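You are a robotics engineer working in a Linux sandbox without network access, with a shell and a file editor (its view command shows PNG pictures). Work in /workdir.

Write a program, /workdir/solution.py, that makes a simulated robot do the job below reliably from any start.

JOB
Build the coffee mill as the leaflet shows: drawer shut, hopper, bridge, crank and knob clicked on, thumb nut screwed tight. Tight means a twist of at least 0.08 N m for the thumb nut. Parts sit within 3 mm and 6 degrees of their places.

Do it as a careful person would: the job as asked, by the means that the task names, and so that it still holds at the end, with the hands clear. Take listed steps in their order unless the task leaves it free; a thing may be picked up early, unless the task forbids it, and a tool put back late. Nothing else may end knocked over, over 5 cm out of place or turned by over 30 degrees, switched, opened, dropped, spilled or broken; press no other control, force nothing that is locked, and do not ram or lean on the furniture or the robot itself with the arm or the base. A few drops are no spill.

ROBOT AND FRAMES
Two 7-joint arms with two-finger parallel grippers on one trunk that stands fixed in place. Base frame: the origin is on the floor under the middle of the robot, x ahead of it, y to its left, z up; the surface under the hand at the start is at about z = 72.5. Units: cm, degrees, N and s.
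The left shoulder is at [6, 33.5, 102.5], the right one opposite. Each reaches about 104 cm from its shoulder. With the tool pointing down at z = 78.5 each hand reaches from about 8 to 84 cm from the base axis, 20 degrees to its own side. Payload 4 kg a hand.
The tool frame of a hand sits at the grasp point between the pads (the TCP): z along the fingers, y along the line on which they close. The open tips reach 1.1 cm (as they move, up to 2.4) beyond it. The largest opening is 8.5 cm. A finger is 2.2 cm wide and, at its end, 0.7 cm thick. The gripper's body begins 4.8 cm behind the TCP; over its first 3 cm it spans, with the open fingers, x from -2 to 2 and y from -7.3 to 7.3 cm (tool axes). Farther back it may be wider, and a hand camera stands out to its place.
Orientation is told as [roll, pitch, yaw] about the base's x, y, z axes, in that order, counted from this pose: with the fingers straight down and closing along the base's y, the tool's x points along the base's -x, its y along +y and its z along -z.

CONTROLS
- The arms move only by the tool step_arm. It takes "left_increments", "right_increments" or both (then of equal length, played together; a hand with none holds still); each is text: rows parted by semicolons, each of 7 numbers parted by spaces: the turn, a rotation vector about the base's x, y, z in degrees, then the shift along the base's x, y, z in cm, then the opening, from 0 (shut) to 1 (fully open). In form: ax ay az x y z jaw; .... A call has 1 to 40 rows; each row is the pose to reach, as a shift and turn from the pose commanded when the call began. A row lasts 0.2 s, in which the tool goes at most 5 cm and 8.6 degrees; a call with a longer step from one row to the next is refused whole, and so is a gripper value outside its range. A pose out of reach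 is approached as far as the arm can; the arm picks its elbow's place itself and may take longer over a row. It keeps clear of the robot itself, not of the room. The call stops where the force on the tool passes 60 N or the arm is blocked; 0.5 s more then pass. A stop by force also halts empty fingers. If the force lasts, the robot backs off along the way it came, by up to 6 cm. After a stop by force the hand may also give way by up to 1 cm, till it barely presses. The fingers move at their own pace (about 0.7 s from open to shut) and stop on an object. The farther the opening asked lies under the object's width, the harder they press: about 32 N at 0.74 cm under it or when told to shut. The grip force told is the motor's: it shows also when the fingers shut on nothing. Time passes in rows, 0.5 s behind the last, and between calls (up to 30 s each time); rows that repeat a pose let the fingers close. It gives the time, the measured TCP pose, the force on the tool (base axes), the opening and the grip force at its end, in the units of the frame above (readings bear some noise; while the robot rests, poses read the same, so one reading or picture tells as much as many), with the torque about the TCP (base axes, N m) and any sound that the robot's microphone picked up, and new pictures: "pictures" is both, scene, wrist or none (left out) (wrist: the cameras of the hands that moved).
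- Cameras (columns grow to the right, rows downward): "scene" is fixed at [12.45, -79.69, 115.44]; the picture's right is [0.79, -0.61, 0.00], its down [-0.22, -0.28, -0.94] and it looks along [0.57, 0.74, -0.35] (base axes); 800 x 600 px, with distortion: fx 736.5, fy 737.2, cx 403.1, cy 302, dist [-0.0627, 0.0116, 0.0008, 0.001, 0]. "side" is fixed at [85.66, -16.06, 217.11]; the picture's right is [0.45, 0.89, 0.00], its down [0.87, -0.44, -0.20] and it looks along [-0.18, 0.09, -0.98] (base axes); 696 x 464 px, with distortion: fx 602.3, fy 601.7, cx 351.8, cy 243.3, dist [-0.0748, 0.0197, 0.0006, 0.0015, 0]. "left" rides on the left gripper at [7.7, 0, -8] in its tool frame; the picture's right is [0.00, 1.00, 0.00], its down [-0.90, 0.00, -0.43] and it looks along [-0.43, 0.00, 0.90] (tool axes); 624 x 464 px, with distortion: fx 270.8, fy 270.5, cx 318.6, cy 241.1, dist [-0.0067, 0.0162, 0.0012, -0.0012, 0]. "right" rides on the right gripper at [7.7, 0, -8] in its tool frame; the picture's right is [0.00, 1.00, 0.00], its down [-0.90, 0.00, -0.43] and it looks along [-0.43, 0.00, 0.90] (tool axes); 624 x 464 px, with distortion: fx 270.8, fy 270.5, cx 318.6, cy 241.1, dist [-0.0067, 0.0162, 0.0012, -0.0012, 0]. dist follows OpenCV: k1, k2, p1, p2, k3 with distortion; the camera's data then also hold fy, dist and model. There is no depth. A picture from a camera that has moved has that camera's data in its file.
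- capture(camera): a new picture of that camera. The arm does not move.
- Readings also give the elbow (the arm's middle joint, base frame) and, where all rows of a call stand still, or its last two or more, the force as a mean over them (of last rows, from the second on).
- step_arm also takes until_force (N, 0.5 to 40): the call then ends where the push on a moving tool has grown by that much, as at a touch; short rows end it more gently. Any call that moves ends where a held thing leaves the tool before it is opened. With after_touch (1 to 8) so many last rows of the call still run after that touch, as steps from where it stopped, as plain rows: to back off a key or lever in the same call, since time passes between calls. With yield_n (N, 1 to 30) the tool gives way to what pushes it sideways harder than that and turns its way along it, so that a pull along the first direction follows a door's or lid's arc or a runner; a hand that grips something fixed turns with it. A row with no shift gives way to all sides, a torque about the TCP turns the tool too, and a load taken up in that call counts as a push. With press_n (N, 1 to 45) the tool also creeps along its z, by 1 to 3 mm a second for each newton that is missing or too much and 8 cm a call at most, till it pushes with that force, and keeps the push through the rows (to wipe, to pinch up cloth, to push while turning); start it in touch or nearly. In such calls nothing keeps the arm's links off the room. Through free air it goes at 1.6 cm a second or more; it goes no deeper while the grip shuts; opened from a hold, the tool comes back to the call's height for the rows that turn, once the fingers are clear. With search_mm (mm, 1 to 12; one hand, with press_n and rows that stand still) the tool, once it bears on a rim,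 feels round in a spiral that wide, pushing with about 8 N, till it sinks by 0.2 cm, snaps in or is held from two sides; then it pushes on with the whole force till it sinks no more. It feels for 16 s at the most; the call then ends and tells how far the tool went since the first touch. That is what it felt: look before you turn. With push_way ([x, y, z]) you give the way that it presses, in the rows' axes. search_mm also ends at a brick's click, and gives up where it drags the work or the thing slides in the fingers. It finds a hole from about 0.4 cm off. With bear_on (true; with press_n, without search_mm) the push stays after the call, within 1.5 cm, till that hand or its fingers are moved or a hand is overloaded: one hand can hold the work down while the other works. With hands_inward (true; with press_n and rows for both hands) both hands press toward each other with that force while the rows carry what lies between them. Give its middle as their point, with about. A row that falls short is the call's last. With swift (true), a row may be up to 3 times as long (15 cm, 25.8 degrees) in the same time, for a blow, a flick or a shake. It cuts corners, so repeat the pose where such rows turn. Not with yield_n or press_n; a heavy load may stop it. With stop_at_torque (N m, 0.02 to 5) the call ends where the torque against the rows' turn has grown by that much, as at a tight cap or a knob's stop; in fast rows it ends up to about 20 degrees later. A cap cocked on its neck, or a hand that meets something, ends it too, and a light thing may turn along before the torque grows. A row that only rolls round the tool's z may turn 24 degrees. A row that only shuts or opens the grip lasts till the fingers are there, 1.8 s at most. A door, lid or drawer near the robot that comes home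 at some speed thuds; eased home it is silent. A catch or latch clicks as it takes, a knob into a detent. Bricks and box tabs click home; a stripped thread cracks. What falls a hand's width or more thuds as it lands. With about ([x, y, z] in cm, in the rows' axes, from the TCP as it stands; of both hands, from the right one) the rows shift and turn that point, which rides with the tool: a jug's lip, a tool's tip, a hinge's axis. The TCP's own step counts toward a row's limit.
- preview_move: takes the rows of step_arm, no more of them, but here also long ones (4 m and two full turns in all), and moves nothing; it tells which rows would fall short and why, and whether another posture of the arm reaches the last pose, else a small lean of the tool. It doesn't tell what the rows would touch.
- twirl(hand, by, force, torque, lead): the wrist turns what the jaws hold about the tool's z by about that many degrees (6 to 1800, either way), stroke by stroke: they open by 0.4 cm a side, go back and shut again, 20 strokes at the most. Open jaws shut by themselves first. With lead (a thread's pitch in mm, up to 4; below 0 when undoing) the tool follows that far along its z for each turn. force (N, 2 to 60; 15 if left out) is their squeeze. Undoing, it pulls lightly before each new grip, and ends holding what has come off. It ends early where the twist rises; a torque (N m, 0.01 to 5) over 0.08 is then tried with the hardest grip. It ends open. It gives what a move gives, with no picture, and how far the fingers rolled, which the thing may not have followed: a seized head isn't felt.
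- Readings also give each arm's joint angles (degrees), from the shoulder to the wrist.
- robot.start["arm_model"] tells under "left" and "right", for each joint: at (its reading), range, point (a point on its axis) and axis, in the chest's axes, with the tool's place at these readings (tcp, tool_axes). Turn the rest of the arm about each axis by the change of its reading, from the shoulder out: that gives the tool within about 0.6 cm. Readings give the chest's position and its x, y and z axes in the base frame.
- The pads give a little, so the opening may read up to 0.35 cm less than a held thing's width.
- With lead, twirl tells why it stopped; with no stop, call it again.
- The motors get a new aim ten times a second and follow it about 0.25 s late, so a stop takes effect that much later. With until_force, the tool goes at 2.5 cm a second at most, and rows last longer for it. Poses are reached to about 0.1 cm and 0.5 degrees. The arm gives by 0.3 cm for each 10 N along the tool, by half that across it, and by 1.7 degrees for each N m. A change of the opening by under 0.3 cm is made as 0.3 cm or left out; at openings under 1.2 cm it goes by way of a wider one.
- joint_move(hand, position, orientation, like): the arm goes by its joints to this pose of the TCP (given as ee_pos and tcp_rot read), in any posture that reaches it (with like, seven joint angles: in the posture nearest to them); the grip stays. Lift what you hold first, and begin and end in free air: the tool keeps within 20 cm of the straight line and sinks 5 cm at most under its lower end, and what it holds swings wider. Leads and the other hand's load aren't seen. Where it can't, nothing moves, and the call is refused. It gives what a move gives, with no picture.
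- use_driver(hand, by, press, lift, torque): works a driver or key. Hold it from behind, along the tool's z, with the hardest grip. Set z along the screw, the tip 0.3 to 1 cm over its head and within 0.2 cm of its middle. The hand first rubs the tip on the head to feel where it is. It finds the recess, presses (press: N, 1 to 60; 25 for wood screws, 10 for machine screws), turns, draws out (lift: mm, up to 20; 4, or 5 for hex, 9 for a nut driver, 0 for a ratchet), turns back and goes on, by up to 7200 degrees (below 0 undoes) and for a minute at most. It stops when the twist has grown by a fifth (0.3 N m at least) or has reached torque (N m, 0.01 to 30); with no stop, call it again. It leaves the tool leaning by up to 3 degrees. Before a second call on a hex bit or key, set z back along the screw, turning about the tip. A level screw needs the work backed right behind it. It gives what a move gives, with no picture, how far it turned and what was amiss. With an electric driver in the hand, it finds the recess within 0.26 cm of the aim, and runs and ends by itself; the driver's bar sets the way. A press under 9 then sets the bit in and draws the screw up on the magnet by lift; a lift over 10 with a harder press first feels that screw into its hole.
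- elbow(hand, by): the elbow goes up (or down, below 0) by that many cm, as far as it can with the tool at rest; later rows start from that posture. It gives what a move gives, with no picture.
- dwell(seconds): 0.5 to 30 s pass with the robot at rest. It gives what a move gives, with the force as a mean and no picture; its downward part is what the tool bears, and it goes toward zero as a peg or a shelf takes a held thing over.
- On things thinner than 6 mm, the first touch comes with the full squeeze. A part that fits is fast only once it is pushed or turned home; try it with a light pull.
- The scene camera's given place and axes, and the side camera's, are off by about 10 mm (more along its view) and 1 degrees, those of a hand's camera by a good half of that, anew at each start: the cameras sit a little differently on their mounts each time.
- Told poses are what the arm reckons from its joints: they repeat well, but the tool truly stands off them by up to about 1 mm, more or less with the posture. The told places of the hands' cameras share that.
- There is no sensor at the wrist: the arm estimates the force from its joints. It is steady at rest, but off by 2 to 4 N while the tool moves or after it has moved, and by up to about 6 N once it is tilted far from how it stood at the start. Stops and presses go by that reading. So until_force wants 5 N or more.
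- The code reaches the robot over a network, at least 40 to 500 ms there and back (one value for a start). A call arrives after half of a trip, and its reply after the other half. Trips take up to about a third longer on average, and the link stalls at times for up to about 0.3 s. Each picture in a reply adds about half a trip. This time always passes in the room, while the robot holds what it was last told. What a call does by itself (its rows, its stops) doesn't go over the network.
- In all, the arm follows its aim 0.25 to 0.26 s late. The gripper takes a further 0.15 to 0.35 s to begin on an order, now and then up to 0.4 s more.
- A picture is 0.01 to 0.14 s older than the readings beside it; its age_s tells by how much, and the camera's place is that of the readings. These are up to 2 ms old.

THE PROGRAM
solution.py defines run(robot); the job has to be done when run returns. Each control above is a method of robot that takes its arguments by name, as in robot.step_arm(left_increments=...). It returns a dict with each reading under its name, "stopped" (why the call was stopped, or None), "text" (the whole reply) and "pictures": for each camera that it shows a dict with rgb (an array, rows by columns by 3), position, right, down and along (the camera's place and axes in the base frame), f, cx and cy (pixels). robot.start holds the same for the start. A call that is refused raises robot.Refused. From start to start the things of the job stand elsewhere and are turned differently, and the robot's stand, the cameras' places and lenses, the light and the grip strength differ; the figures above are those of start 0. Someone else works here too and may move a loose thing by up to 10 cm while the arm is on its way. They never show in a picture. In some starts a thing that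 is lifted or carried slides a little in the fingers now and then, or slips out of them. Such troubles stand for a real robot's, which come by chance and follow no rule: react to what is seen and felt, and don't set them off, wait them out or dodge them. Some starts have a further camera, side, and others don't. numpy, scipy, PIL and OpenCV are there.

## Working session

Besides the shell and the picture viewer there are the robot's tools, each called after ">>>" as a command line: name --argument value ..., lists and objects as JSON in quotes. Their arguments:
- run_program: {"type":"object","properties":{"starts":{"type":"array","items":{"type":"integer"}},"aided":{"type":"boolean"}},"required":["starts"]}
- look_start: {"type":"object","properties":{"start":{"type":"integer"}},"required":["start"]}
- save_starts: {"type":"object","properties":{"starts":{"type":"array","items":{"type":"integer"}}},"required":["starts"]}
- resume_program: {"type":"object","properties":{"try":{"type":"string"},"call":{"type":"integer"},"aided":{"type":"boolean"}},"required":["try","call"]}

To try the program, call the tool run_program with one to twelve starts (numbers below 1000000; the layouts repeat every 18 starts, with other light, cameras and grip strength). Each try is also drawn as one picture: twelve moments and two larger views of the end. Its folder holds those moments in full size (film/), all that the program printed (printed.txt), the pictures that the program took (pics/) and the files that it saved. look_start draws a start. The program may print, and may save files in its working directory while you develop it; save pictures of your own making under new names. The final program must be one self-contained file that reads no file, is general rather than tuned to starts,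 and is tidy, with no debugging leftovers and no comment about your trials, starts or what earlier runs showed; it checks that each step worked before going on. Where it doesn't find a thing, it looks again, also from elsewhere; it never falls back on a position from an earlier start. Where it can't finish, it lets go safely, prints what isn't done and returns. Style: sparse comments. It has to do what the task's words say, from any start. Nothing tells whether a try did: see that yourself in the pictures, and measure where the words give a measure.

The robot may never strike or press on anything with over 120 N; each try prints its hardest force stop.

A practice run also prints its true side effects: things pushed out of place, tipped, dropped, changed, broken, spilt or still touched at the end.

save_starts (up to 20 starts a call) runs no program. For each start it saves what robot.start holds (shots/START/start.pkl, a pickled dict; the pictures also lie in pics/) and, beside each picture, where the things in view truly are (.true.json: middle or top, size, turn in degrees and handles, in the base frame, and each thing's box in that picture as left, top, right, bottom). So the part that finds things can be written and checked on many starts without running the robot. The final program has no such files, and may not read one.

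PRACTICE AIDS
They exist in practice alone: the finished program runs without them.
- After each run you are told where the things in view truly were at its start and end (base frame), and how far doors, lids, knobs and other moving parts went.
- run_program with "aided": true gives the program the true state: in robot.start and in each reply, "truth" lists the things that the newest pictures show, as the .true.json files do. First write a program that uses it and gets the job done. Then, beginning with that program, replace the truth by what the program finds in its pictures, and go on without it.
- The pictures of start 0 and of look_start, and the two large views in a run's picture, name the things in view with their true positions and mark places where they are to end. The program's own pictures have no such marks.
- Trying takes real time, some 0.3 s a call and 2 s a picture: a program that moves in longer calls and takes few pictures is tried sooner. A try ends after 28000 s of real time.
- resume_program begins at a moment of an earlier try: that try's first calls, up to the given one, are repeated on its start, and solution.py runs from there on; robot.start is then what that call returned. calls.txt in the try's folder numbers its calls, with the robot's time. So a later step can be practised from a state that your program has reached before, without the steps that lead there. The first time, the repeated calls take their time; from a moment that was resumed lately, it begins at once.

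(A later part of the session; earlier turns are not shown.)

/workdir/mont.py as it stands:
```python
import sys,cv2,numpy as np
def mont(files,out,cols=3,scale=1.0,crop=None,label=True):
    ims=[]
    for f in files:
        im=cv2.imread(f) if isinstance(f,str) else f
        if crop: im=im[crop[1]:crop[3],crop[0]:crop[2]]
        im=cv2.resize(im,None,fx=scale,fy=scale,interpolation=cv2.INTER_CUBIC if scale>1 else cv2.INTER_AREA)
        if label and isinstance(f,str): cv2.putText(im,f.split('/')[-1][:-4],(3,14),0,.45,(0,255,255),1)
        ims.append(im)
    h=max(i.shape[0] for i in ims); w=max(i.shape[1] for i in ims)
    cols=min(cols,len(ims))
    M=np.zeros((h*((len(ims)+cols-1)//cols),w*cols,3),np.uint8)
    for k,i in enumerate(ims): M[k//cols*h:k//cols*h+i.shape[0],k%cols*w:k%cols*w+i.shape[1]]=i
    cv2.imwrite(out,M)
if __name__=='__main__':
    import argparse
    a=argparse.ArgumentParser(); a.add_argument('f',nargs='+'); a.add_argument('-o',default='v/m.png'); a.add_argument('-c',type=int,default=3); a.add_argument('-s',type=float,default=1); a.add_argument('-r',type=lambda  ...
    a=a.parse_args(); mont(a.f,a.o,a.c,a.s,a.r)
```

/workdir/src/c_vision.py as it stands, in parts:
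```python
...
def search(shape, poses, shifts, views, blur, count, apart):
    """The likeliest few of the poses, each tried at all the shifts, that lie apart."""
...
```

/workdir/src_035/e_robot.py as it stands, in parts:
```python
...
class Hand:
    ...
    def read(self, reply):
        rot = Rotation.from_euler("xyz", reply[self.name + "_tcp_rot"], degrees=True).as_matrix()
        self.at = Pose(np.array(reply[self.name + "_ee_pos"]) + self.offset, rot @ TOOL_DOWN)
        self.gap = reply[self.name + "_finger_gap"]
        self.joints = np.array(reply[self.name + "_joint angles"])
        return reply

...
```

```bash
cd /workdir && cat devtail.py lg.sh build.py; ./lg.sh 037:77 "STATE knob" 2>&1 | head -120
```

```text
import pickle, time, traceback, os
RESUME = None
HOOK = None
LOG = open("log.txt", "w", buffering=1)
DEPTH = [0]
STATE = {"n": 0, "truth": {}, "t": 0}
TRUE = {'case':'coffee mill case','drawer':'grounds drawer','ring':'burr ring','spindle':'burr spindle','hopper':'bean hopper','bridge':'bearing bridge','collar':'notched collar','crank':'mill crank','nut':'thumb nut','knob':'crank knob'}


def err(part, pose):
    t = STATE["truth"].get(TRUE[part.name])
    if not t or pose is None:
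        return ""
    return " " + fmt(np.round(pose @ part.shape.middle - t["centre"], 2)) + f" tilt {pose.tilt:.0f}/{t['tilt']}"


def log(*a):
    LOG.write("  " * DEPTH[0] + " ".join(str(x) for x in a) + "\n")


def fmt(v):
    if isinstance(v, Pose):
        return f"<{v.p[0]:.2f} {v.p[1]:.2f} {v.p[2]:.2f} y{v.yaw:.1f} t{v.tilt:.1f}>"
    if isinstance(v, (Part, Hand)):
        return v.name
    if isinstance(v, View):
        return f"V{getattr(v, 'n', '')}"
    if isinstance(v, (list, tuple)):
        return "[" + " ".join(fmt(x) for x in v[:5]) + ("..]" if len(v) > 5 else "]")
    if isinstance(v, np.ndarray):
        return str(np.round(v, 2).tolist()) if v.size < 8 else "arr"
    if isinstance(v, (float, np.floating)):
        return f"{v:.2f}"
    if isinstance(v, Hold):
        return f"H{v.width}"
    if callable(v):
        return v.__name__
    if isinstance(v, (Shape, Thing)):
        return type(v).__name__
    return str(v)[:60]


class Proxy:
    def __init__(self, robot, start):
        self._r, self.start, self.Refused = robot, start, robot.Refused

    def __getattr__(self, name):
        f = getattr(self._r, name)

        def call(**kw):
            STATE["n"] += 1
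            n = STATE["n"]
            hand = kw.get("hand") or kw.get("camera") or ("left" if "left_increments" in kw else "right")
            short = {k: (v.count(";") + 1 if k.endswith("increments") else v) for k, v in kw.items() if k not in ("hand", "camera", "like", "orientation", "position")}
            try:
                r = f(**kw)
            except Exception as e:
                log(f"#{n} {name} {short} REFUSED {e}")
                raise
            STATE["t"] = r.get("t") or STATE["t"]
            if r.get(hand + "_finger_gap") is not None:
                STATE[hand] = r[hand + "_finger_gap"]
            if r.get("truth"):
                for item in r["truth"]:
                    STATE["truth"][item.get("name")] = item
            if r.get("pictures"):
                pickle.dump({"pictures": r["pictures"], "truth": r.get("truth"), "gap": STATE.get(hand)}, open(f"p{n:03d}.pkl", "wb"))
            notes = [l for l in r["text"].split("\n") if any(w in l for w in ("heard", "left the tool", "out of reach", "rolled", "felt", "since the first", "sank", "went"))]
            if name == "capture":
                log(f"#{n} capture {hand} t={r.get('t')}", *notes)
            else:
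                log(f"#{n} {name} {hand} {list(short.values())[0] if name == 'step_arm' else ''} {[(k, v) for k, v in short.items() if not k.endswith('increments')] or ''} t={r.get('t')}",
                    r.get(hand + "_ee_pos"), r.get(hand + "_tcp_rot"), "F", r.get(hand + "_wrist_force"), "gap", r.get(hand + "_finger_gap"),
                    ("STOP " + r["stopped"]) if r.get("stopped") else "", *notes)
            return r
        return call


def trace(cls, name):
    f = getattr(cls, name)

    def wrapped(self, *a, **k):
        log(f"> {name}", *(fmt(x) for x in a))
        DEPTH[0] += 1
        t0 = time.process_time()
        held0 = a[0].held if name == "check_grip" else None
        try:
            r = f(self, *a, **k)
        except Trouble as e:
            DEPTH[0] -= 1
            log(f"! {name}: {e}")
            raise
        DEPTH[0] -= 1
        extra = ""
        part = next((x for x in a if isinstance(x, Part)), None)
        if part is not None and part.pose is not None:
            extra = "pose " + fmt(part.pose)
        if name == "check_grip":
            h = a[0]
            tool = a[1][-1].tool
            extra = f"CG {h.load.name} moved " + fmt(h.held @ h.load.shape.middle - held0 @ h.load.shape.middle) + " turned " + fmt(swing(held0.R[:, 2], h.held.R[:, 2])) + " ERR" + err(h.load, tool @ h.held) + " NOM" + err(h.load, tool @ held0)
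        if name == "measure":
            extra += " seat " + fmt(self.seat(part)) + " ERR" + err(part, part.pose)
        if name == "find":
            extra += " ERR" + err(part, part.pose)
        if name in ("calibrate", "find_front", "follow_mill"):
            extra = "case " + fmt(self.case.pose) + (" mounts " + " ".join(fmt(h.mount) for h in self.hands) if name == "calibrate" else "")
        if name == "take_stock":
            extra = " ".join(p.name + fmt(p.pose) for p in self.parts)
        log(f"< {name}", fmt(r) if r is not None else "", extra, f"cpu {time.process_time() - t0:.1f}")
        return r
    setattr(cls, name, wrapped)


for _n in [n for n in vars(Job) if not n.startswith("_") and callable(vars(Job)[n]) and n not in ("use", "nearer", "turns", "ranked", "seat", "bench_cost", "guesses", "build", "persist", "other", "place_for", "pushes", "astray", "seat_places", "rest_places")]:
    trace(Job, _n)

_play = Hand.play
POSTURES = []


def _logged_play(self, poses, jaw=None, **options):
    before = self.joints.copy()
    try:
        return _play(self, poses, jaw, **options)
    finally:
        POSTURES.append((STATE["n"], self.name, before, [(p.p, p.R) for p in poses], self.joints.copy()))
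        elbow = self.arm.forward(self.joints)[1][3]
        if elbow[2] < 112:
            log("ELBOW", fmt(elbow))


Hand.play = _logged_play
_view_init = View.__init__


def _numbered(self, *a, **k):
    _view_init(self, *a, **k)
    self.n = STATE["n"]


View.__init__ = _numbered
_best_fit = best_fit


def best_fit(*a, **k):
    r = _best_fit(*a, **k)
    log("best_fit", fmt(r[0]), fmt(r[1]))
    return r


_mount = Job.mount


def _saving(self, part):
    if not os.path.exists(f"state_{part.name}.pkl"):
        state = {"n": STATE["n"], "start": {k: self.link.robot.start[k] for k in ("arm_model", "chest position", "chest axes")},
                 "poses": [t.pose and (t.pose.p, t.pose.R) for t in self.scene.things], "mill": [p.name for p in self.mill], "done": [p.name for p in self.done],
                 "hands": [(h.mount.copy(), h.offset.copy(), h.parked, (h.aim.p, h.aim.R), h.jaw) for h in self.hands]}
        pickle.dump(state, open(f"state_{part.name}.pkl", "wb"))
        log(f"STATE {part.name} at call {STATE['n']}")
    return _mount(self, part)


Job.mount = _saving


def run(robot):
    start = dict(robot.start)
    if RESUME:
        state = pickle.load(open(RESUME, "rb"))
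        start.update(state["start"])
        STATE["n"] = state["n"]
    job = Job(Proxy(robot, start))
    if RESUME:
        for thing, pose in zip(job.scene.things, state["poses"]):
            thing.pose = pose and Pose(*pose)
        job.mill = [p for p in job.parts if p.name in state["mill"]]
        job.done = [p for p in job.parts if p.name in state["done"]]
        for h, (m, o, parked, aim, jaw) in zip(job.hands, state["hands"]):
            h.mount[:], h.offset, h.parked, h.aim, h.jaw = m, o, parked, Pose(*aim), jaw
        job.take_stock = job.place_case = lambda: None
    try:
        if HOOK:
            exec(open(HOOK).read(), globals(), {"job": job})
        else:
            job.build()
    except Exception:
        log(traceback.format_exc())
        print(traceback.format_exc()[-1200:])
    pickle.dump((POSTURES, {k: start[k] for k in ("arm_model", "chest position", "chest axes")}), open("postures.pkl", "wb"))
    print("calls", STATE["n"], "t", STATE["t"], "cpu", round(time.process_time()))
#!/bin/bash
# lg.sh run from to
d=$(ls -d runs/${1/:/_start}* | head -1)
grep -v -E "capture|^ *> (inspect|find|fetch|follow_mill|check_grip|measure_lean|plan|pick|lower|set_tips)|< (find|fetch|pick|set_tips|measure_lean|mount|recover|press_home)" $d/log.txt | sed -n "/${2:-take_stock}/,/${3:-XXXX}/p" | sed 's/step_arm //; s/  */ /g; s/ cpu [0-9.]*//; s/ t=[0-9.]*//; s/until_force/uf/; s/, / /g' | cut -c1-${4:-190}
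"""build.py [final] [RESUME=path]: joins src/ into solution.py"""
import sys, glob, re
text = ""
for f in sorted(glob.glob("/workdir/src/[a-z]_*.py")):
    body = open(f).read()
    body = re.sub(r"^from [a-z]_\w+ import \*\n", "", body)
    text += body
if "final" not in sys.argv:
    tail = open("/workdir/devtail.py").read()
    for a in sys.argv[1:]:
        if "=" in a:
            k, v = a.split("=", 1)
            tail = tail.replace(f"{k} = None", f"{k} = {v!r}")
    text += "\n\n" + tail
open("/workdir/solution.py", "w").write(text)
compile(text, "solution.py", "exec")
print(len(text.split("\n")), "lines")
STATE knob at call 360
> mount knob
 #361 right 10 [41.71 -29.23 81.82] [-0.1 0.0 -14.9] F [-1.2 -1.2 0.9] gap 8.5 
 #363 right 17 [41.28 -29.24 81.87] [-0.1 -0.1 -134.8] F [-0.9 -1.2 -0.1] gap 8.5 
 best_fit <39.94 -28.34 74.24 y-3.4 t77.8> 0.63
 < inspect [<39.94 -28.34 74.24 y-3.4 t77.8> 0.63] pose <40.01 -28.35 74.00 y-20.8 t76.8>
 < plan [right knob H2.68 <-1.23 0.33 3.04 y165.0 t120.0> <52.91 -1.91 88.35 y130.7 t0.0>] pose <39.94 -28.34 74.24 y-3.4 t77.8>
 #365 right 1 [41.29 -29.25 81.88] [0.0 -0.1 -134.8] F [-0.8 -1.1 -0.1] gap 4.51 
 #366 right 10 [43.73 -30.25 80.84] [-2.9 -17.6 160.3] F [0.8 1.3 0.5] gap 4.51 
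 #368 right 7 [('uf' 8)] [42.25 -29.58 76.23] [-2.9 -17.7 160.4] F [0.6 0.3 0.3] gap 4.51 
 #369 right 1 [42.33 -29.57 76.24] [-3.0 -17.7 160.0] F [-0.3 -0.5 1.4] gap 2.62 
 #370 right 2 [42.37 -29.58 77.18] [-3.0 -17.6 160.1] F [0.2 0.3 -0.1] gap 2.62 
 > insert right knob 220.00
 #371 right 20 [53.34 -13.29 93.66] [-0.5 59.8 -64.8] F [-0.3 0.2 0.7] gap 2.62 
 #373 right 6 [53.35 -3.19 93.65] [0.3 60.1 -63.8] F [0.2 1.2 0.8] gap 2.62 
 best_fit <-1.32 -0.02 -2.64 y-165.0 t1.1> 0.54
 < check_grip 0.40 CG knob moved [0.34 -0.02 -0.19] turned [-0.0 0.91 -0.0] ERR [0.15 -0.07 0.43] tilt 1/0 NOM [0.18 -0.07 0.04] tilt 0/0
 best_fit <53.16 5.68 72.50 y-89.4 t0.0> 0.62
 < follow_mill 0.18 case <53.15 5.84 72.50 y-89.3 t0.0>
 #375 right 3 [53.4 -3.21 92.18] [-0.3 59.4 -64.3] F [-0.2 1.3 0.0] gap 2.62 
 #376 right 10 [('uf' 7)] [53.47 -3.3 92.05] [-0.3 59.3 -64.3] F [0.4 0.5 0.0] gap 2.62 STOP stopped in row 5 (right hand): the force on the tool changed by as much as was asked; the command
 < lower False pose <39.94 -28.34 74.24 y-3.4 t77.8>
 #377 right 3 [53.32 -3.14 93.29] [0.2 58.7 -64.4] F [0.5 1.1 0.1] gap 2.62 
 #378 right 5 [53.31 -13.12 93.35] [0.1 58.7 -64.5] F [0.6 0.8 0.9] gap 2.62 
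 #380 right 5 [53.34 -3.11 93.24] [0.2 59.2 -64.1] F [0.5 -0.3 0.3] gap 2.62 
 best_fit <-1.28 -0.02 -2.66 y-165.0 t0.3> 0.52
 < check_grip 0.04 CG knob moved [0.0 0.0 0.0] turned [0.0 0.0 0.0] ERR [0.2 -0.06 0.41] tilt 0/1 NOM [0.2 -0.06 0.41] tilt 0/1
 best_fit <53.15 5.65 72.50 y-89.4 t0.0> 0.63
 < follow_mill 0.20 case <53.15 5.84 72.50 y-89.3 t0.0>
 #382 right 2 [53.38 -3.2 92.17] [0.2 59.2 -64.2] F [0.6 -0.9 2.6] gap 2.62 
 #383 right 10 [('uf' 7)] [53.42 -3.23 92.15] [-0.2 59.5 -64.5] F [1.3 0.2 2.0] gap 2.62 STOP stopped in row 5 (right hand): the force on the tool changed by as much as was asked; the comman
 < lower False pose <39.94 -28.34 74.24 y-3.4 t77.8>
 #384 right 2 [53.4 -3.14 93.31] [-0.6 59.0 -64.7] F [0.5 1.5 0.4] gap 2.62 
 #385 right 5 [53.3 -13.08 93.3] [-0.3 58.9 -64.3] F [0.2 0.0 1.2] gap 2.62 
 #387 right 6 [53.46 -2.98 93.32] [0.3 58.8 -64.1] F [0.0 0.3 0.5] gap 2.62 
 best_fit <-1.25 -0.02 -2.68 y-165.0 t0.5> 0.54
 < check_grip 0.14 CG knob moved [0.0 0.0 0.0] turned [0.0 0.0 0.0] ERR [0.21 -0.08 0.49] tilt 0/2 NOM [0.21 -0.08 0.49] tilt 0/2
 best_fit <53.15 5.65 72.50 y-89.5 t0.0> 0.64
 < follow_mill 0.22 case <53.15 5.84 72.50 y-89.3 t0.0>
 #389 right 2 [53.36 -3.1 92.16] [-0.3 59.5 -64.6] F [0.3 -0.8 2.0] gap 2.62 
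 #390 right 10 [('uf' 7)] [53.37 -3.11 92.15] [0.1 59.6 -64.2] F [0.9 0.1 1.7] gap 2.62 STOP stopped in row 5 (right hand): the force on the tool changed by as much as was asked; the command
 < lower False pose <39.94 -28.34 74.24 y-3.4 t77.8>
 #391 right 2 [53.35 -3.01 93.24] [-0.3 59.1 -64.6] F [0.7 0.6 -0.2] gap 2.62 
 #392 right 6 [53.21 -13.23 93.26] [-0.3 59.1 -64.5] F [-1.0 0.4 0.6] gap 2.62 
 #394 right 5 [53.25 -3.26 93.23] [-0.4 59.0 -64.6] F [-1.0 0.2 0.9] gap 2.62 
 best_fit <-1.27 -0.04 -2.67 y-165.0 t0.3> 0.55
 < check_grip 0.05 CG knob moved [0.0 0.0 0.0] turned [0.0 0.0 0.0] ERR [0.17 -0.09 0.49] tilt 0/1 NOM [0.17 -0.09 0.49] tilt 0/1
 best_fit <53.15 5.68 72.50 y-89.3 t0.0> 0.64
 < follow_mill 0.16 case <53.15 5.84 72.50 y-89.3 t0.0>
 #396 right 2 [53.29 -3.28 92.25] [-0.4 59.0 -64.5] F [0.8 0.3 1.0] gap 2.62 
 #397 right 10 [('uf' 7)] [53.28 -3.29 92.17] [-0.4 59.0 -64.5] F [0.9 0.6 1.6] gap 2.62 STOP stopped in row 5 (right hand): the force on the tool changed by as much as was asked; the comman
 < lower False pose <39.94 -28.34 74.24 y-3.4 t77.8>
 #398 right 2 [53.3 -3.29 93.27] [0.9 59.1 -63.5] F [1.0 0.0 -1.0] gap 2.62 
 #399 right 6 [53.49 -13.26 93.22] [0.9 59.2 -63.5] F [1.5 0.8 0.4] gap 2.62 
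 #401 right 5 [53.46 -3.23 93.31] [-0.4 59.0 -64.8] F [0.7 1.4 -1.3] gap 2.62 
 best_fit <-1.27 -0.04 -2.67 y-165.0 t0.2> 0.56
 < check_grip 0.03 CG knob moved [0.0 0.0 0.0] turned [0.0 0.0 0.0] ERR [0.22 -0.03 0.5] tilt 0/1 NOM [0.22 -0.03 0.5] tilt 0/1
 best_fit <53.15 5.61 72.50 y-89.4 t0.0> 0.63
 < follow_mill 0.24 case <53.15 5.84 72.50 y-89.3 t0.0>
 #403 right 2 [53.5 -3.3 92.16] [-0.5 59.0 -64.8] F [0.6 1.2 0.5] gap 2.62 
 #404 right 10 [('uf' 7)] [53.6 -3.38 91.8] [-0.4 58.9 -64.7] F [-0.8 0.6 -0.9] gap 2.62 STOP stopped in row 6 (right hand): the force on the tool changed by as much as was asked; the comman
 < lower False pose <39.94 -28.34 74.24 y-3.4 t77.8>
 #405 right 3 [53.47 -3.18 93.38] [0.0 59.4 -63.9] F [-1.3 0.7 0.5] gap 2.62 
 #406 right 5 [53.3 -13.09 93.33] [-0.1 59.4 -63.9] F [0.5 0.5 -0.1] gap 2.62 
 #408 right 5 [53.36 -3.17 93.37] [0.4 59.2 -64.1] F [0.6 0.2 -0.8] gap 2.62 
 best_fit <-1.27 -0.02 -2.67 y-165.0 t0.3> 0.54
 < check_grip 0.02 CG knob moved [0.0 0.0 0.0] turned [0.0 0.0 0.0] ERR [0.18 -0.09 0.43] tilt 0/1 NOM [0.18 -0.09 0.43] tilt 0/1
 best_fit <53.14 5.64 72.50 y-89.4 t0.0> 0.64
 < follow_mill 0.21 case <53.15 5.84 72.50 y-89.3 t0.0>
 #410 right 2 [53.42 -3.19 92.14] [-0.6 59.1 -64.6] F [-0.3 -0.5 0.9] gap 2.62 
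 #411 right 10 [('uf' 7)] [53.46 -3.25 92.15] [-0.6 59.0 -64.7] F [0.3 -1.2 1.9] gap 2.62 STOP stopped in row 5 (right hand): the force on the tool changed by as much as was asked; the comma
 < lower False pose <39.94 -28.34 74.24 y-3.4 t77.8>
 #412 right 2 [53.31 -3.15 93.22] [-0.5 59.0 -64.6] F [-0.8 1.0 -0.4] gap 2.62 
 ! insert: the knob does not go in
 ! fetch: the knob does not go in
! mount: the knob does not go in
> recover
 > put_down right <39.94 -28.34 74.24 y-3.4 t77.8>
 #413 right 21 [41.92 -29.38 77.53] [-3.0 -18.5 160.5] F [0.2 -0.1 1.5] gap 2.62 
 #414 right 6 [('uf' 7)] [42.0 -29.39 76.21] [-3.1 -18.5 160.6] F [-1.7 -0.4 6.8] gap 2.62 
 #415 right 1 [42.01 -29.4 76.22] [-3.1 -18.5 160.6] F [-0.8 0.1 0.7] gap 3.85 
 #416 right 3 [42.75 -29.88 78.84] [-3.1 -18.5 160.6] F [0.2 0.9 1.4] gap 3.85 
 < put_down
> mount knob
 #417 right 1 [42.76 -29.83 78.85] [-3.1 -18.5 160.6] F [0.4 0.5 0.4] gap 8.5 
 #418 right 12 [57.59 10.07 97.48] [0.0 0.1 -135.1] F [-1.4 0.8 1.2] gap 8.5 
 #420 right 17 [47.48 7.26 97.51] [0.0 -0.1 -14.8] F [0.7 2.1 0.3] gap 8.5 
 best_fit <53.14 5.88 72.50 y-89.2 t0.0> 0.55
 < follow_mill 0.06 case <53.14 5.88 72.50 y-89.2 t0.0>
 #422 right 10 [41.74 -29.22 82.18] [0.1 -0.1 -14.9] F [1.5 -1.7 0.2] gap 8.5 
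 #424 right 17 [41.27 -29.27 82.2] [0.0 0.5 -135.0] F [-0.4 -1.5 0.3] gap 8.5 
 best_fit <39.58 -28.23 74.20 y-4.5 t77.8> 0.63
 < inspect [<39.58 -28.23 74.20 y-4.5 t77.8> 0.63] pose <39.96 -28.32 74.39 y-3.0 t77.6>
 < plan [right knob H2.68 <-1.23 0.33 3.04 y165.0 t120.0> <52.92 -1.87 88.35 y130.8 t0.0>] pose <39.58 -28.23 74.20 y-4.5 t77.8>
 #426 right 1 [41.28 -29.28 82.2] [-0.3 0.1 -134.9] F [0.3 0.1 0.8] gap 4.51 
 #427 right 10 [43.45 -29.84 80.79] [-0.3 -18.2 160.1] F [0.4 -1.3 0.0] gap 4.51 
 #429 right 7 [('uf' 8)] [41.97 -29.33 76.15] [-0.6 -17.8 160.4] F [0.0 0.5 1.6] gap 4.51 
 #430 right 1 [41.97 -29.35 76.14] [-0.6 -17.8 160.4] F [0.2 0.5 1.3] gap 2.62 
 #431 right 2 [42.01 -29.34 77.21] [-0.6 -17.7 160.4] F [0.5 0.2 0.1] gap 2.62 
 > insert right knob 220.00
 #432 right 20 [53.38 -13.22 93.79] [0.1 60.0 -64.0] F [0.7 0.1 -0.2] gap 2.62 
 #434 right 6 [53.32 -3.03 93.62] [0.0 60.0 -64.1] F [-0.8 0.8 0.7] gap 2.62 
 best_fit <-1.29 -0.03 -2.82 y-165.0 t0.4> 0.63
 < check_grip 0.22 CG knob moved [0.0 0.0 0.0] turned [0.0 0.0 0.0] ERR [0.18 0.03 0.0] tilt 0/1 NOM [0.18 0.03 0.0] tilt 0/1
 best_fit <53.15 5.65 72.50 y-89.2 t0.0> 0.62
 < follow_mill 0.23 case <53.14 5.88 72.50 y-89.2 t0.0>
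 #436 right 2 [53.35 -3.24 92.51] [0.0 60.0 -64.2] F [-0.1 -1.0 1.4] gap 2.62 
 #437 right 10 [('uf' 7)] [53.38 -3.23 92.12] [0.0 59.9 -64.1] F [0.1 1.0 2.3] gap 2.62 STOP stopped in row 7 (right hand): the force on the tool changed by as much as was asked; the command
 < lower False pose <39.58 -28.23 74.20 y-4.5 t77.8>
 #438 right 3 [53.34 -3.11 93.65] [0.0 59.9 -64.1] F [-0.7 -1.1 0.0] gap 2.62 
 #439 right 5 [53.31 -13.07 93.7] [-0.1 59.9 -64.1] F [0.6 1.1 0.4] gap 2.62 
 #441 right 5 [53.4 -3.14 93.57] [0.1 60.4 -64.3] F [-0.1 1.0 1.9] gap 2.62 
 best_fit <-1.30 -0.02 -2.82 y-165.0 t0.6> 0.63
 < check_grip 0.21 CG knob moved [0.0 0.0 0.0] turned [0.0 0.0 0.0] ERR [0.16 0.05 -0.02] tilt 0/0 NOM [0.16 0.05 -0.02] tilt 0/0
 best_fit <53.14 5.64 72.50 y-89.5 t0.0> 0.63
 < follow_mill 0.28 case <53.14 5.88 72.50 y-89.2 t0.0>
 #443 right 2 [53.37 -3.23 92.58] [-0.2 59.9 -64.0] F [-0.9 1.6 0.9] gap 2.62 
 #444 right 10 [('uf' 7)] [53.48 -3.29 91.99] [-0.2 59.8 -64.0] F [0.3 0.1 0.5] gap 2.62 STOP stopped in row 8 (right hand): the force on the tool changed by as much as was asked; the comman
 < lower False pose <39.58 -28.23 74.20 y-4.5 t77.8>
 #445 right 3 [53.29 -3.08 93.68] [0.1 60.3 -64.4] F [-0.2 1.9 0.8] gap 2.62 
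```

```bash
cd /workdir && ./lg.sh 037:77 "STATE knob" XXXX 170 | sed -n '120,260p' | grep -E "insert|check_grip|uf' 7|lower|mount|press|measure|turn_crank|follow" | cut -c1-170; echo; ./lg.sh 037:77 "STATE nut" "STATE knob" 170 | grep -E "measure|turn_crank|follow|calib"; grep -E "calibrate" runs/037_start77/log.txt | cut -c1-250
```

```text
 < check_grip 0.20 CG knob moved [0.0 0.0 0.0] turned [0.0 0.0 0.0] ERR [0.19 0.0 0.07] tilt 0/2 NOM [0.19 0.0 0.07] tilt 0/2
 < follow_mill 0.27 case <53.14 5.88 72.50 y-89.2 t0.0>
 #451 right 10 [('uf' 7)] [53.41 -3.06 92.12] [-0.3 59.9 -64.3] F [0.8 -0.1 2.9] gap 2.62 STOP stopped in row 7 (right hand): the force on the tool changed by as much as 
 < lower False pose <39.58 -28.23 74.20 y-4.5 t77.8>
 < check_grip 0.20 CG knob moved [0.0 0.0 0.0] turned [0.0 0.0 0.0] ERR [0.1 0.05 -0.01] tilt 0/2 NOM [0.1 0.05 -0.01] tilt 0/2
 < follow_mill 0.29 case <53.14 5.88 72.50 y-89.2 t0.0>
 #458 right 10 [('uf' 7)] [53.27 -3.36 91.05] [0.2 60.4 -64.2] F [-0.2 -1.0 5.4] gap 2.62 
 < lower True pose <39.58 -28.23 74.20 y-4.5 t77.8>
 < insert pose <52.82 -2.04 88.00 y130.6 t0.4>
 > measure right knob
 < follow_mill 0.06 case <53.14 5.83 72.50 y-89.3 t0.0>
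 < measure 0.28 pose <52.79 -2.03 88.13 y-99.2 t0.3> seat <52.91 -1.92 87.90 y-89.3 t0.0> ERR [0.1 0.16 0.17] tilt 0/1
 > press_home right knob
 #469 right 7 [('press_n' 18)] [52.91 -2.17 93.64] [0.5 0.1 -84.2] F [-0.9 -3.9 16.9] gap 0.0 heard: snap
 > measure right knob
 < follow_mill 0.04 case <53.16 5.80 72.50 y-89.3 t0.0>
 < measure 0.17 pose <52.85 -2.08 87.97 y-98.9 t0.3> seat <52.93 -1.95 87.90 y-89.3 t0.0> ERR [0.15 0.11 0.11] tilt 0/1
> turn_crank right -89.27 3
 > measure right crank
 < follow_mill 0.06 case <53.16 5.85 72.50 y-89.3 t0.0>
 < measure 0.07 pose <53.17 5.82 86.82 y-92.3 t0.3> seat <53.23 5.83 86.85 y-89.3 t0.0> ERR [0.12 0.27 -0.07] tilt 0/1
< turn_crank

 < follow_mill 0.03 case <53.13 5.83 72.50 y-89.5 t0.0>
 > measure right nut
 < follow_mill 0.03 case <53.14 5.85 72.50 y-89.4 t0.0>
 < measure 0.66 pose <53.07 5.81 88.81 y-97.6 t0.2> seat <53.17 5.81 88.15 y-89.4 t0.0> ERR [0.07 0.11 -0.0] tilt 0/0
 > turn_crank left -90 15
 > measure left crank
 < follow_mill 0.11 case <53.06 5.79 72.50 y-89.5 t0.0>
 < measure 0.21 pose <52.99 5.76 87.01 y-89.2 t0.2> seat <53.13 5.77 86.85 y-89.5 t0.0> ERR [0.04 0.1 0.01] tilt 0/0
 < turn_crank
 > measure right nut
 < follow_mill 0.10 case <53.14 5.83 72.50 y-89.4 t0.0>
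 < measure 0.12 pose <53.16 5.80 88.24 y-90.3 t0.2> seat <53.08 5.81 88.15 y-89.4 t0.0> ERR [0.06 0.1 0.03] tilt 0/0
 > measure right crank
 < follow_mill 0.03 case <53.15 5.84 72.50 y-89.3 t0.0>
 < measure 0.10 pose <53.16 5.79 86.93 y-91.9 t0.1> seat <53.22 5.82 86.85 y-89.3 t0.0> ERR [0.14 0.13 0.03] tilt 0/0
  > calibrate right [V4 V6 V8 V10 V14..]
  < calibrate [V22 V24 V26 V28 V30] case <57.25 5.49 72.50 y88.8 t0.0> mounts [0.0, 0.0, 0.0, 0.0, 0.0, 0.0] [0.11, -0.03, 0.18, -0.01, 0.13, 0.44] cpu 0.3
  > calibrate left [V4 V6 V8 V10 V14..]
  < calibrate [V42 V44 V46 V48 V50] case <57.18 5.45 72.50 y88.8 t0.0> mounts [0.44, -0.3, 0.8, 0.05, 0.3, 0.0] [0.11, -0.03, 0.18, -0.01, 0.13, 0.44] cpu 0.4
```

```bash
cd /workdir && for s in 90 75 76; do echo "== $s"; ./lg.sh 037:$s "STATE knob" XXXX 170 | grep -E "insert|check_grip|uf' 7|lower|mount|press|measure|turn_crank" | cut -c1-150 | head -48; done
```

```text
== 90
> mount knob
 > insert right knob 200.00
 < check_grip 0.27 CG knob moved [0.0 0.0 0.0] turned [0.0 0.0 0.0] ERR [0.0 -0.27 -0.07] tilt 0/3 NOM [0.0 -0.27 -0.07] tilt 0/3
 #367 right 10 [('uf' 7)] [62.59 -9.87 91.72] [-0.1 75.3 -84.6] F [1.1 0.8 1.2] gap 2.65 STOP stopped in row 8 (right hand): the force on the tool cha
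 < lower False pose <80.03 -36.37 73.46 y106.6 t80.1>
 < check_grip 0.27 CG knob moved [0.0 0.0 0.0] turned [0.0 0.0 0.0] ERR [-0.04 -0.25 0.01] tilt 0/3 NOM [-0.04 -0.25 0.01] tilt 0/3
 #374 right 10 [('uf' 7)] [62.61 -9.82 91.72] [-0.1 75.2 -84.4] F [1.0 0.0 1.5] gap 2.65 STOP stopped in row 7 (right hand): the force on the tool cha
 < lower False pose <80.03 -36.37 73.46 y106.6 t80.1>
 < check_grip 0.27 CG knob moved [0.0 0.0 0.0] turned [0.0 0.0 0.0] ERR [-0.03 -0.2 -0.03] tilt 0/3 NOM [-0.03 -0.2 -0.03] tilt 0/3
 #381 right 10 [('uf' 7)] [62.58 -9.68 91.75] [-0.3 75.1 -84.6] F [0.4 0.3 0.3] gap 2.65 STOP stopped in row 7 (right hand): the force on the tool cha
 < lower False pose <80.03 -36.37 73.46 y106.6 t80.1>
 < check_grip 0.27 CG knob moved [0.0 0.0 0.0] turned [0.0 0.0 0.0] ERR [-0.03 -0.26 -0.04] tilt 0/3 NOM [-0.03 -0.26 -0.04] tilt 0/3
 #388 right 10 [('uf' 7)] [62.44 -9.89 91.71] [0.6 75.4 -83.9] F [1.1 -0.6 0.9] gap 2.65 STOP stopped in row 8 (right hand): the force on the tool cha
 < lower False pose <80.03 -36.37 73.46 y106.6 t80.1>
 < check_grip 0.27 CG knob moved [0.0 0.0 0.0] turned [0.0 0.0 0.0] ERR [0.02 -0.23 -0.04] tilt 0/3 NOM [0.02 -0.23 -0.04] tilt 0/3
 #395 right 10 [('uf' 7)] [62.71 -9.88 91.74] [1.7 75.2 -82.7] F [2.1 0.7 0.8] gap 2.65 STOP stopped in row 7 (right hand): the force on the tool chan
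 < lower False pose <80.03 -36.37 73.46 y106.6 t80.1>
 < check_grip 0.24 CG knob moved [0.0 0.0 0.0] turned [0.0 0.0 0.0] ERR [-0.03 -0.22 0.04] tilt 0/5 NOM [-0.03 -0.22 0.04] tilt 0/5
 #402 right 10 [('uf' 7)] [62.58 -9.75 91.77] [0.6 74.6 -83.9] F [2.2 -0.4 1.4] gap 2.65 STOP stopped in row 7 (right hand): the force on the tool cha
 < lower False pose <80.03 -36.37 73.46 y106.6 t80.1>
 ! insert: the knob does not go in
! mount: the knob does not go in
 #405 right 4 [('uf' 7)] [79.52 -33.94 75.32] [6.2 -5.0 -84.0] F [-0.8 0.2 1.3] gap 2.6 
> mount knob
 > insert right knob 220.00
 < check_grip 0.13 CG knob moved [0.0 0.0 0.0] turned [0.0 0.0 0.0] ERR [0.01 -0.13 0.0] tilt 0/3 NOM [0.01 -0.13 0.0] tilt 0/3
 #428 right 10 [('uf' 7)] [62.74 -9.97 90.67] [0.7 75.0 -79.0] F [1.1 -3.8 4.8] gap 2.65 
 < lower True pose <80.27 -36.30 73.44 y127.4 t79.6>
 < insert pose <62.50 -8.68 87.97 y130.3 t0.2>
 > measure right knob
 < measure 0.25 pose <62.53 -8.67 88.10 y-84.0 t0.2> seat <62.42 -8.58 87.90 y-89.6 t0.0> ERR [0.03 -0.18 0.15] tilt 0/1
 > press_home right knob
 #439 right 7 [('press_n' 18)] [62.72 -8.57 93.67] [0.7 0.3 -99.2] F [-1.9 -1.7 16.6] gap 0.0 heard: snap
 > measure right knob
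 < measure 0.17 pose <62.56 -8.65 87.99 y-82.9 t0.2> seat <62.43 -8.58 87.90 y-89.5 t0.0> ERR [-0.03 -0.16 0.13] tilt 0/1
> turn_crank right -89.50 3
 > measure right crank
 < measure 0.13 pose <62.55 -0.86 86.86 y-89.8 t0.1> seat <62.62 -0.75 86.85 y-89.5 t0.0> ERR [-0.04 -0.12 -0.05] tilt 0/1
< turn_crank
== 75
> mount knob
 > insert right knob 160.00
 < check_grip 0.18 CG knob moved [0.0 0.0 0.0] turned [0.0 0.0 0.0] ERR [0.2 -0.13 -0.02] tilt 0/1 NOM [0.2 -0.13 -0.02] tilt 0/1
 #412 right 10 [('uf' 7)] [55.63 -21.08 91.28] [80.3 -89.8 20.8] F [-2.3 -2.3 -0.8] gap 2.73 STOP stopped in row 7 (right hand): the force on the tool
 < lower False pose <61.86 -25.22 74.36 y105.3 t98.7>
 < check_grip 0.04 CG knob moved [0.0 0.0 0.0] turned [0.0 0.0 0.0] ERR [0.19 -0.11 -0.1] tilt 0/2 NOM [0.19 -0.11 -0.1] tilt 0/2
 #419 right 10 [('uf' 7)] [55.62 -21.03 91.27] [-97.4 -89.6 -161.3] F [-1.6 -3.6 -0.3] gap 2.73 STOP stopped in row 7 (right hand): the force on the t
 < lower False pose <61.86 -25.22 74.36 y105.3 t98.7>
 < check_grip 0.11 CG knob moved [0.0 0.0 0.0] turned [0.0 0.0 0.0] ERR [0.22 -0.12 -0.06] tilt 0/3 NOM [0.22 -0.12 -0.06] tilt 0/3
 #426 right 10 [('uf' 7)] [55.6 -20.79 91.21] [176.4 -89.8 -75.1] F [-1.0 -3.8 -0.1] gap 2.73 STOP stopped in row 7 (right hand): the force on the too
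 < lower False pose <61.86 -25.22 74.36 y105.3 t98.7>
 < check_grip 0.74 CG knob moved [-0.03 -0.01 -0.05] turned [0.0 5.18 -0.01] ERR [0.16 -0.16 -0.01] tilt 5/7 NOM [0.14 -0.11 -0.04] tilt 0/7
 #433 right 10 [('uf' 7)] [55.52 -21.12 91.05] [179.3 -84.8 -77.8] F [-0.7 -3.3 0.0] gap 2.73 STOP stopped in row 7 (right hand): the force on the too
 < lower False pose <61.86 -25.22 74.36 y105.3 t98.7>
 < check_grip 0.09 CG knob moved [0.0 0.0 0.0] turned [0.0 0.0 0.0] ERR [0.17 -0.1 -0.07] tilt 0/2 NOM [0.17 -0.1 -0.07] tilt 0/2
 < check_grip 0.06 CG knob moved [0.0 0.0 0.0] turned [0.0 0.0 0.0] ERR [0.2 -0.18 -0.02] tilt 0/2 NOM [0.2 -0.18 -0.02] tilt 0/2
 #444 right 10 [('uf' 7)] [55.5 -20.28 89.85] [-178.0 -84.5 -81.4] F [-1.6 -4.0 0.0] gap 2.73 
 < lower True pose <61.86 -25.22 74.36 y105.3 t98.7>
 < insert pose <55.27 -18.22 87.80 y70.6 t0.4>
 > measure right knob
 < measure inf pose <55.71 -19.33 87.40 y-89.2 t0.0> seat <55.64 -19.48 87.90 y-88.8 t0.0> ERR [11.61 -2.93 15.45] tilt 0/78
! mount: the knob is not in its place
> mount knob
 > insert right knob 160.00
 < check_grip 0.78 CG knob moved [0.16 0.01 -0.1] turned [0.0 -5.48 0.01] ERR [0.2 -0.02 0.24] tilt 6/4 NOM [0.18 0.03 0.06] tilt 0/4
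 #484 right 10 [('uf' 7)] [55.82 -21.1 91.67] [-0.4 80.8 -79.2] F [-1.3 -2.9 1.1] gap 2.73 STOP stopped in row 6 (right hand): the force on the tool c
 < lower False pose <43.25 -15.10 73.28 y-66.2 t74.6>
 < check_grip 0.04 CG knob moved [0.0 0.0 0.0] turned [0.0 0.0 0.0] ERR [0.18 -0.01 0.18] tilt 0/3 NOM [0.18 -0.01 0.18] tilt 0/3
 #491 right 10 [('uf' 7)] [55.77 -21.03 91.7] [-0.2 80.2 -79.4] F [-0.4 -2.8 -0.7] gap 2.73 STOP stopped in row 6 (right hand): the force on the tool 
 < lower False pose <43.25 -15.10 73.28 y-66.2 t74.6>
 < check_grip 0.06 CG knob moved [0.0 0.0 0.0] turned [0.0 0.0 0.0] ERR [0.23 0.04 0.2] tilt 0/3 NOM [0.23 0.04 0.2] tilt 0/3
 #498 right 10 [('uf' 7)] [55.77 -20.85 91.68] [-0.4 80.1 -79.4] F [-1.6 -3.6 1.0] gap 2.73 STOP stopped in row 6 (right hand): the force on the tool 
 < lower False pose <43.25 -15.10 73.28 y-66.2 t74.6>
 < check_grip 0.09 CG knob moved [0.0 0.0 0.0] turned [0.0 0.0 0.0] ERR [0.14 -0.05 0.21] tilt 0/2 NOM [0.14 -0.05 0.21] tilt 0/2
 #505 right 10 [('uf' 7)] [55.67 -21.12 91.69] [-2.2 80.4 -81.4] F [-0.7 -3.0 0.5] gap 2.73 STOP stopped in row 6 (right hand): the force on the tool 
 < lower False pose <43.25 -15.10 73.28 y-66.2 t74.6>
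 < check_grip 0.10 CG knob moved [0.0 0.0 0.0] turned [0.0 0.0 0.0] ERR [0.23 0.04 0.22] tilt 0/2 NOM [0.23 0.04 0.22] tilt 0/2
 #512 right 10 [('uf' 7)] [55.95 -21.22 90.57] [-1.6 80.5 -80.6] F [-1.6 -7.5 6.6] gap 2.73 
 < lower True pose <43.25 -15.10 73.28 y-66.2 t74.6>
 < insert pose <55.78 -19.49 88.15 y71.0 t0.3>
 > measure right knob
 < measure 0.38 pose <55.74 -19.44 88.16 y-85.4 t0.3> seat <55.47 -19.42 87.90 y-89.5 t0.0> ERR [0.14 0.05 0.21] tilt 0/1
 > press_home right knob
 #523 right 7 [('press_n' 18)] [55.79 -19.45 93.7] [0.2 -0.5 -85.3] F [-1.0 -1.1 17.5] gap 0.0 heard: snap
 > measure right knob
 < measure 0.30 pose <55.81 -19.47 88.01 y-89.3 t0.2> seat <55.55 -19.37 87.90 y-89.5 t0.0> ERR [0.21 0.03 0.15] tilt 0/1
> turn_crank right -89.45 3
 > measure right crank
== 76
> mount knob
 > insert right knob 220.00
 < check_grip 0.07 CG knob moved [0.0 0.0 0.0] turned [0.0 0.0 0.0] ERR [0.19 -0.09 0.17] tilt 0/2 NOM [0.19 -0.09 0.17] tilt 0/2
 #471 right 10 [('uf' 7)] [51.75 -20.0 91.45] [43.8 89.6 -22.8] F [-1.5 -1.3 0.1] gap 2.62 STOP stopped in row 6 (right hand): the force on the tool c
 < lower False pose <34.84 -20.55 73.40 y-146.1 t78.3>
 < check_grip 0.25 CG knob moved [0.0 0.0 0.0] turned [0.0 0.0 0.0] ERR [0.18 -0.01 0.09] tilt 0/2 NOM [0.18 -0.01 0.09] tilt 0/2
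 #478 right 10 [('uf' 7)] [51.63 -20.12 90.48] [-100.7 90.0 -167.3] F [-1.7 -1.3 0.2] gap 2.62 STOP stopped in row 10 (right hand): the force on the t
 < lower True pose <34.84 -20.55 73.40 y-146.1 t78.3>
 < insert pose <51.05 -18.47 88.16 y128.4 t0.0>
 > measure right knob
 < measure 0.29 pose <51.00 -18.55 88.11 y-89.5 t0.3> seat <51.10 -18.38 87.90 y-91.7 t0.0> ERR [0.1 0.04 0.16] tilt 0/1
 > press_home right knob
 #489 right 7 [('press_n' 18)] [51.05 -18.57 93.66] [0.6 -0.1 -89.7] F [0.9 -1.0 17.4] gap 0.0 heard: snap
 > measure right knob
 < measure 0.24 pose <50.96 -18.55 87.97 y-96.0 t0.3> seat <51.11 -18.37 87.90 y-91.6 t0.0> ERR [0.06 0.04 0.11] tilt 0/1
> turn_crank right -91.61 3
 > measure right crank
 < measure 0.09 pose <51.40 -10.66 86.88 y-93.2 t0.1> seat <51.36 -10.58 86.85 y-91.5 t0.0> ERR [0.08 0.19 -0.02] tilt 0/1
< turn_crank
```

```bash
cd /workdir && python - <<'E'
import re
s=open('src_035/f_job.py').read()
for n in ('check_grip','lower','insert','pick'):
    m=re.search(r'    def %s\(.*?(?=\n    def |\n    # ---)'%n,s,re.S)
    print(m.group(0))
E
for d in runs/03[0-7]_*; do [ -f $d/log.txt ] && echo "$(basename $d) $(sed -n '/STATE knob/,$p' $d/log.txt | grep -E '< lower' | awk '{print substr($3,1,1)}' | tr -d '\n') $(sed -n '/STATE knob/,$p' $d/log.txt | grep -E '< plan \[' | head -1 | grep -oE 't[0-9.]+>' | head -1)"; done
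```

```text
    def check_grip(self, hand, views):
        """Measures how far the load has slid down and swung round between the pads."""
        tool = spin(np.degrees(np.arctan2(*hand.at.R[:2, 1]))) @ Pose(R=hand.at.R)
        shape, views, pivot = hand.load.shape, [view.held_at(tool) for view in views], tool @ (0, 0, tip_reach(hand.gap) - 0.6)
        held = fit(shape, tool @ hand.held, views, GRIPPED, (4, 3, 2, 1.5), pivot)
        slid = search(shape, [held.turned((0, a, 0), pivot) for a in span(24, 2)], np.outer(span(1.5, 0.1), UP), views, 2, 3, 0.2)
        other, score = best_fit(shape, [held] + slid, views, GRIPPED, pivot)
        if score < 0.18 - 0.1 * self.boldness:
            raise Trouble(f"the {hand.load.name} has shifted in the fingers")
        hand.held = tool.inv() @ (other if score > match(shape, held, views) + 0.08 else held)

    def lower(self, hand, part, angle, aside):
        """Brings the held part to its seat, feeling for the way where it catches."""
        def tool(out):
            return self.seat(part, out).moved(aside) @ spin(angle) @ hand.held.inv()

        def out_now():
            return (self.seat(part).inv() @ hand.at @ hand.held).p @ part.way

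        end = 4.5 if part is self.drawer else hand.hold.drop - 0.15
        enough = part.slack + hand.hold.drop + 0.4 * (part is self.ring)
        hand.go(tool(part.entry + 0.4), 0.6)
        for _ in range(3):
            rows = [hand.aim]
            for out in [1.8, 0.9, end] if part is self.bridge else [end]:
                if end <= out < out_now():
                    rows += line(rows[-1], tool(out), 0.4 if part is self.drawer else 0.2)
            hand.run(rows, until_force=7)
            before = out_now()
            if before < enough or part in (self.drawer, self.knob):
                break
            hand.play([hand.aim] * 3, press_n=9, search_mm=4, push_way=[0, 0, -1])
            if not enough < out_now() < before - 0.15:
                break
        return out_now() < enough

    def insert(self, hand, part, angle):
        def above():
            return self.seat(part, part.entry + 1.5) @ spin(angle) @ hand.held.inv()

        for aside in [np.zeros(3)] + [spin(a) @ (0, 0.15, 0) for a in (0, 120, 240)]:
            hand.travel(hand.free_spot(above().moved(np.array([0, 9 * hand.side, 0])), UP, hand.gap, 0))
            views = [hand.look()]
            hand.travel(above())
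            views.append(hand.look())
            self.check_grip(hand, views)
            views = [view.without([(part.shape, view.tool @ hand.held)]) for view in views]
            if self.follow_mill(views, 0.5 * (hand.at.tilt > 140)) > 1:
                continue
            if self.lower(hand, part, angle, aside):
                hand.release()
                return self.mill.append(part)
            hand.go(above(), 0.6)
        raise Trouble(f"the {part.name} does not go in")

    def pick(self, hand, part, hold, grip):
        tool = part.pose @ grip
        self.use(hand).travel(hand.free_spot(tool, -tool.R[:, 2], hold.opening, 5), hold.opening)
        views = self.scene.open_views([hand.look()], part.middle, [part, self.scene.socket])
        again = fit(part.shape, part.pose, views, LEVEL)
        if match(part.shape, again, views) < 0.2 or norm(again @ part.shape.middle - part.middle) > 0.6:
            raise Trouble(f"the {part.name} has moved")
        hand.run(line(hand.aim, tool.backed(1), 1.2) + line(tool.backed(1), tool, 0.35), until_force=8)
        if norm(hand.at.p - tool.p) > 0.35:
            raise Trouble(f"the fingers met something on the way to the {part.name}")
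        hand.grip(0)
        if abs(hand.gap - hold.width) > min(0.45, 0.7 * hold.width):
            raise Trouble(f"the fingers did not get hold of the {part.name}")
        hand.load, hand.hold, hand.held = part, hold, grip.inv()
        hand.withdraw(UP, 0.7)

030_start27  
031_start27  
032_start27  
033_start27  
034_start47 FFFFT t105.0>
035_start54  
035_start55  
035_start56 T t105.0>
035_start57  
035_start58  
035_start59 T t120.0>
036_start72  
036_start73  
036_start74  
037_start75 FFFFTFFFFT t90.0>
037_start76 FT t90.0>
037_start77 FFFFFFFFFT t120.0>
037_start90 FFFFFFT t105.0>
```

```bash
cd /workdir && cat dev.py show.py | head -120; python show.py 37:77 372 374; ls runs/037_start77 | head -20
```

```text
import sys; sys.path[:0]=['/workdir/src','/workdir']
import pickle,glob,time
from f_job import *
from mont import mont
np.set_printoptions(precision=2,suppress=True,linewidth=200)
TRUE={'case':'coffee mill case','drawer':'grounds drawer','ring':'burr ring','spindle':'burr spindle','hopper':'bean hopper','bridge':'bearing bridge','collar':'notched collar','crank':'mill crank','nut':'thumb nut','knob':'crank knob'}
PARTS={p.name:p for p in make_parts()}
def rundir(r):
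    r=str(r).split(':'); return sorted(glob.glob(f'/workdir/runs/{int(r[0]):03d}_start'+(r[1] if len(r)>1 else '*')))[0]
def state(r,name='drawer'): return pickle.load(open(f'{rundir(r)}/state_{name}.pkl','rb'))
def view(r,n,gap=None,src=None):
    d=pickle.load(open(f'{rundir(r)}/p{n:03d}.pkl','rb')); h,P=list(d['pictures'].items())[0]
    m=state(src or r)['hands'][h=='right'][0]
    v=View(P,m.copy(),gap if gap is not None else d['gap'] or 8.5); v.rgb=P['rgb']; v.truth={t['name']:t for t in d.get('truth') or []}; v.n=n; return v
def draw(v,items,half=None,out=450,centre=None,mask=True):
    if items or centre is not None:
        px=v.project(items[0][1]@items[0][0].points) if items else None
        c=(px.min(0)+px.max(0))/2 if centre is None else v.project(np.array(centre))
        h=half or max(px.max(0)-px.min(0))*0.6+4
    else: c,h=np.array([312,232]),312
    if half==312: c=np.array([312,232])
    s=out/(2*h)
    M=np.array([[s,0,out/2-s*c[0]],[0,s,out/2-s*c[1]]])
    im=cv2.warpAffine(np.ascontiguousarray(v.rgb[:,:,::-1]),M,(out,out),flags=cv2.INTER_CUBIC)
    im=(255*(im/255.)**0.7).astype(np.uint8)
    if mask:
        m=cv2.warpAffine(v.clear,M,(out,out))>0.5
        cs,_=cv2.findContours(m.astype(np.uint8),cv2.RETR_LIST,cv2.CHAIN_APPROX_NONE); cv2.drawContours(im,cs,-1,(255,128,0),1)
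    for shape,pose in items:
        idx,outer,px,n=v.outline(shape,pose)
        for q,o in zip(np.clip(px*s+M[:,2],-99,9999),outer):
            cv2.circle(im,(int(q[0]*16),int(q[1]*16)),16,(0,0,255) if o else (255,255,0),-1,cv2.LINE_AA,4)
    return im
def pf(v): return f"<{v.p[0]:.2f} {v.p[1]:.2f} {v.p[2]:.2f} y{v.yaw:.1f} t{v.tilt:.1f}>"
class FakeRobot:
    def __init__(s,start):
        s.start=dict(start); s.Refused=Exception
        for n,y in (('left',42),('right',-42)):
            s.start.update({n+'_tcp_rot':[0,0,70*np.sign(y)],n+'_ee_pos':[36,y,105.5],n+'_finger_gap':8.5,n+'_joint angles':[-55.0, 20.0, -55.0, 100.0, 15.0, 75.0, 110.0]})
def rawview(r,n,mounts):
    d=pickle.load(open(f'{rundir(r)}/p{n:03d}.pkl','rb')); h,P=list(d['pictures'].items())[0]
    v=View(P,mounts[h=='right'],d['gap'] or 8.5); v.rgb=P['rgb']; v.truth={t['name']:t for t in d.get('truth') or []}; v.n=n; return v
def offline(r,name):
    s=pickle.load(open(f'{rundir(r)}/{name}.pkl','rb')); job=Job(FakeRobot(s['start']))
    for t,p in zip(job.scene.things,s['poses']): t.pose=p and Pose(*p)
    if 'mill' in s: job.mill=[p for p in job.parts if p.name in s['mill']]
    return job,s
from dev import *
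r=sys.argv[1]; ims=[]
for n in sys.argv[2:]:
    im=np.array(rawview(r,int(n),[np.zeros(6)]*2).rgb)[:,:,::-1].copy(); cv2.putText(im,n,(5,20),0,0.7,(0,255,255),2); ims.append(im)
mont(ims,'v/m.png',3 if len(ims)!=4 else 2)
calls.txt
film
film.png
log.txt
p004.pkl
p006.pkl
p008.pkl
p010.pkl
p014.pkl
p016.pkl
p018.pkl
p020.pkl
p022.pkl
p024.pkl
p026.pkl
p028.pkl
p030.pkl
p032.pkl
p034.pkl
p036.pkl
```

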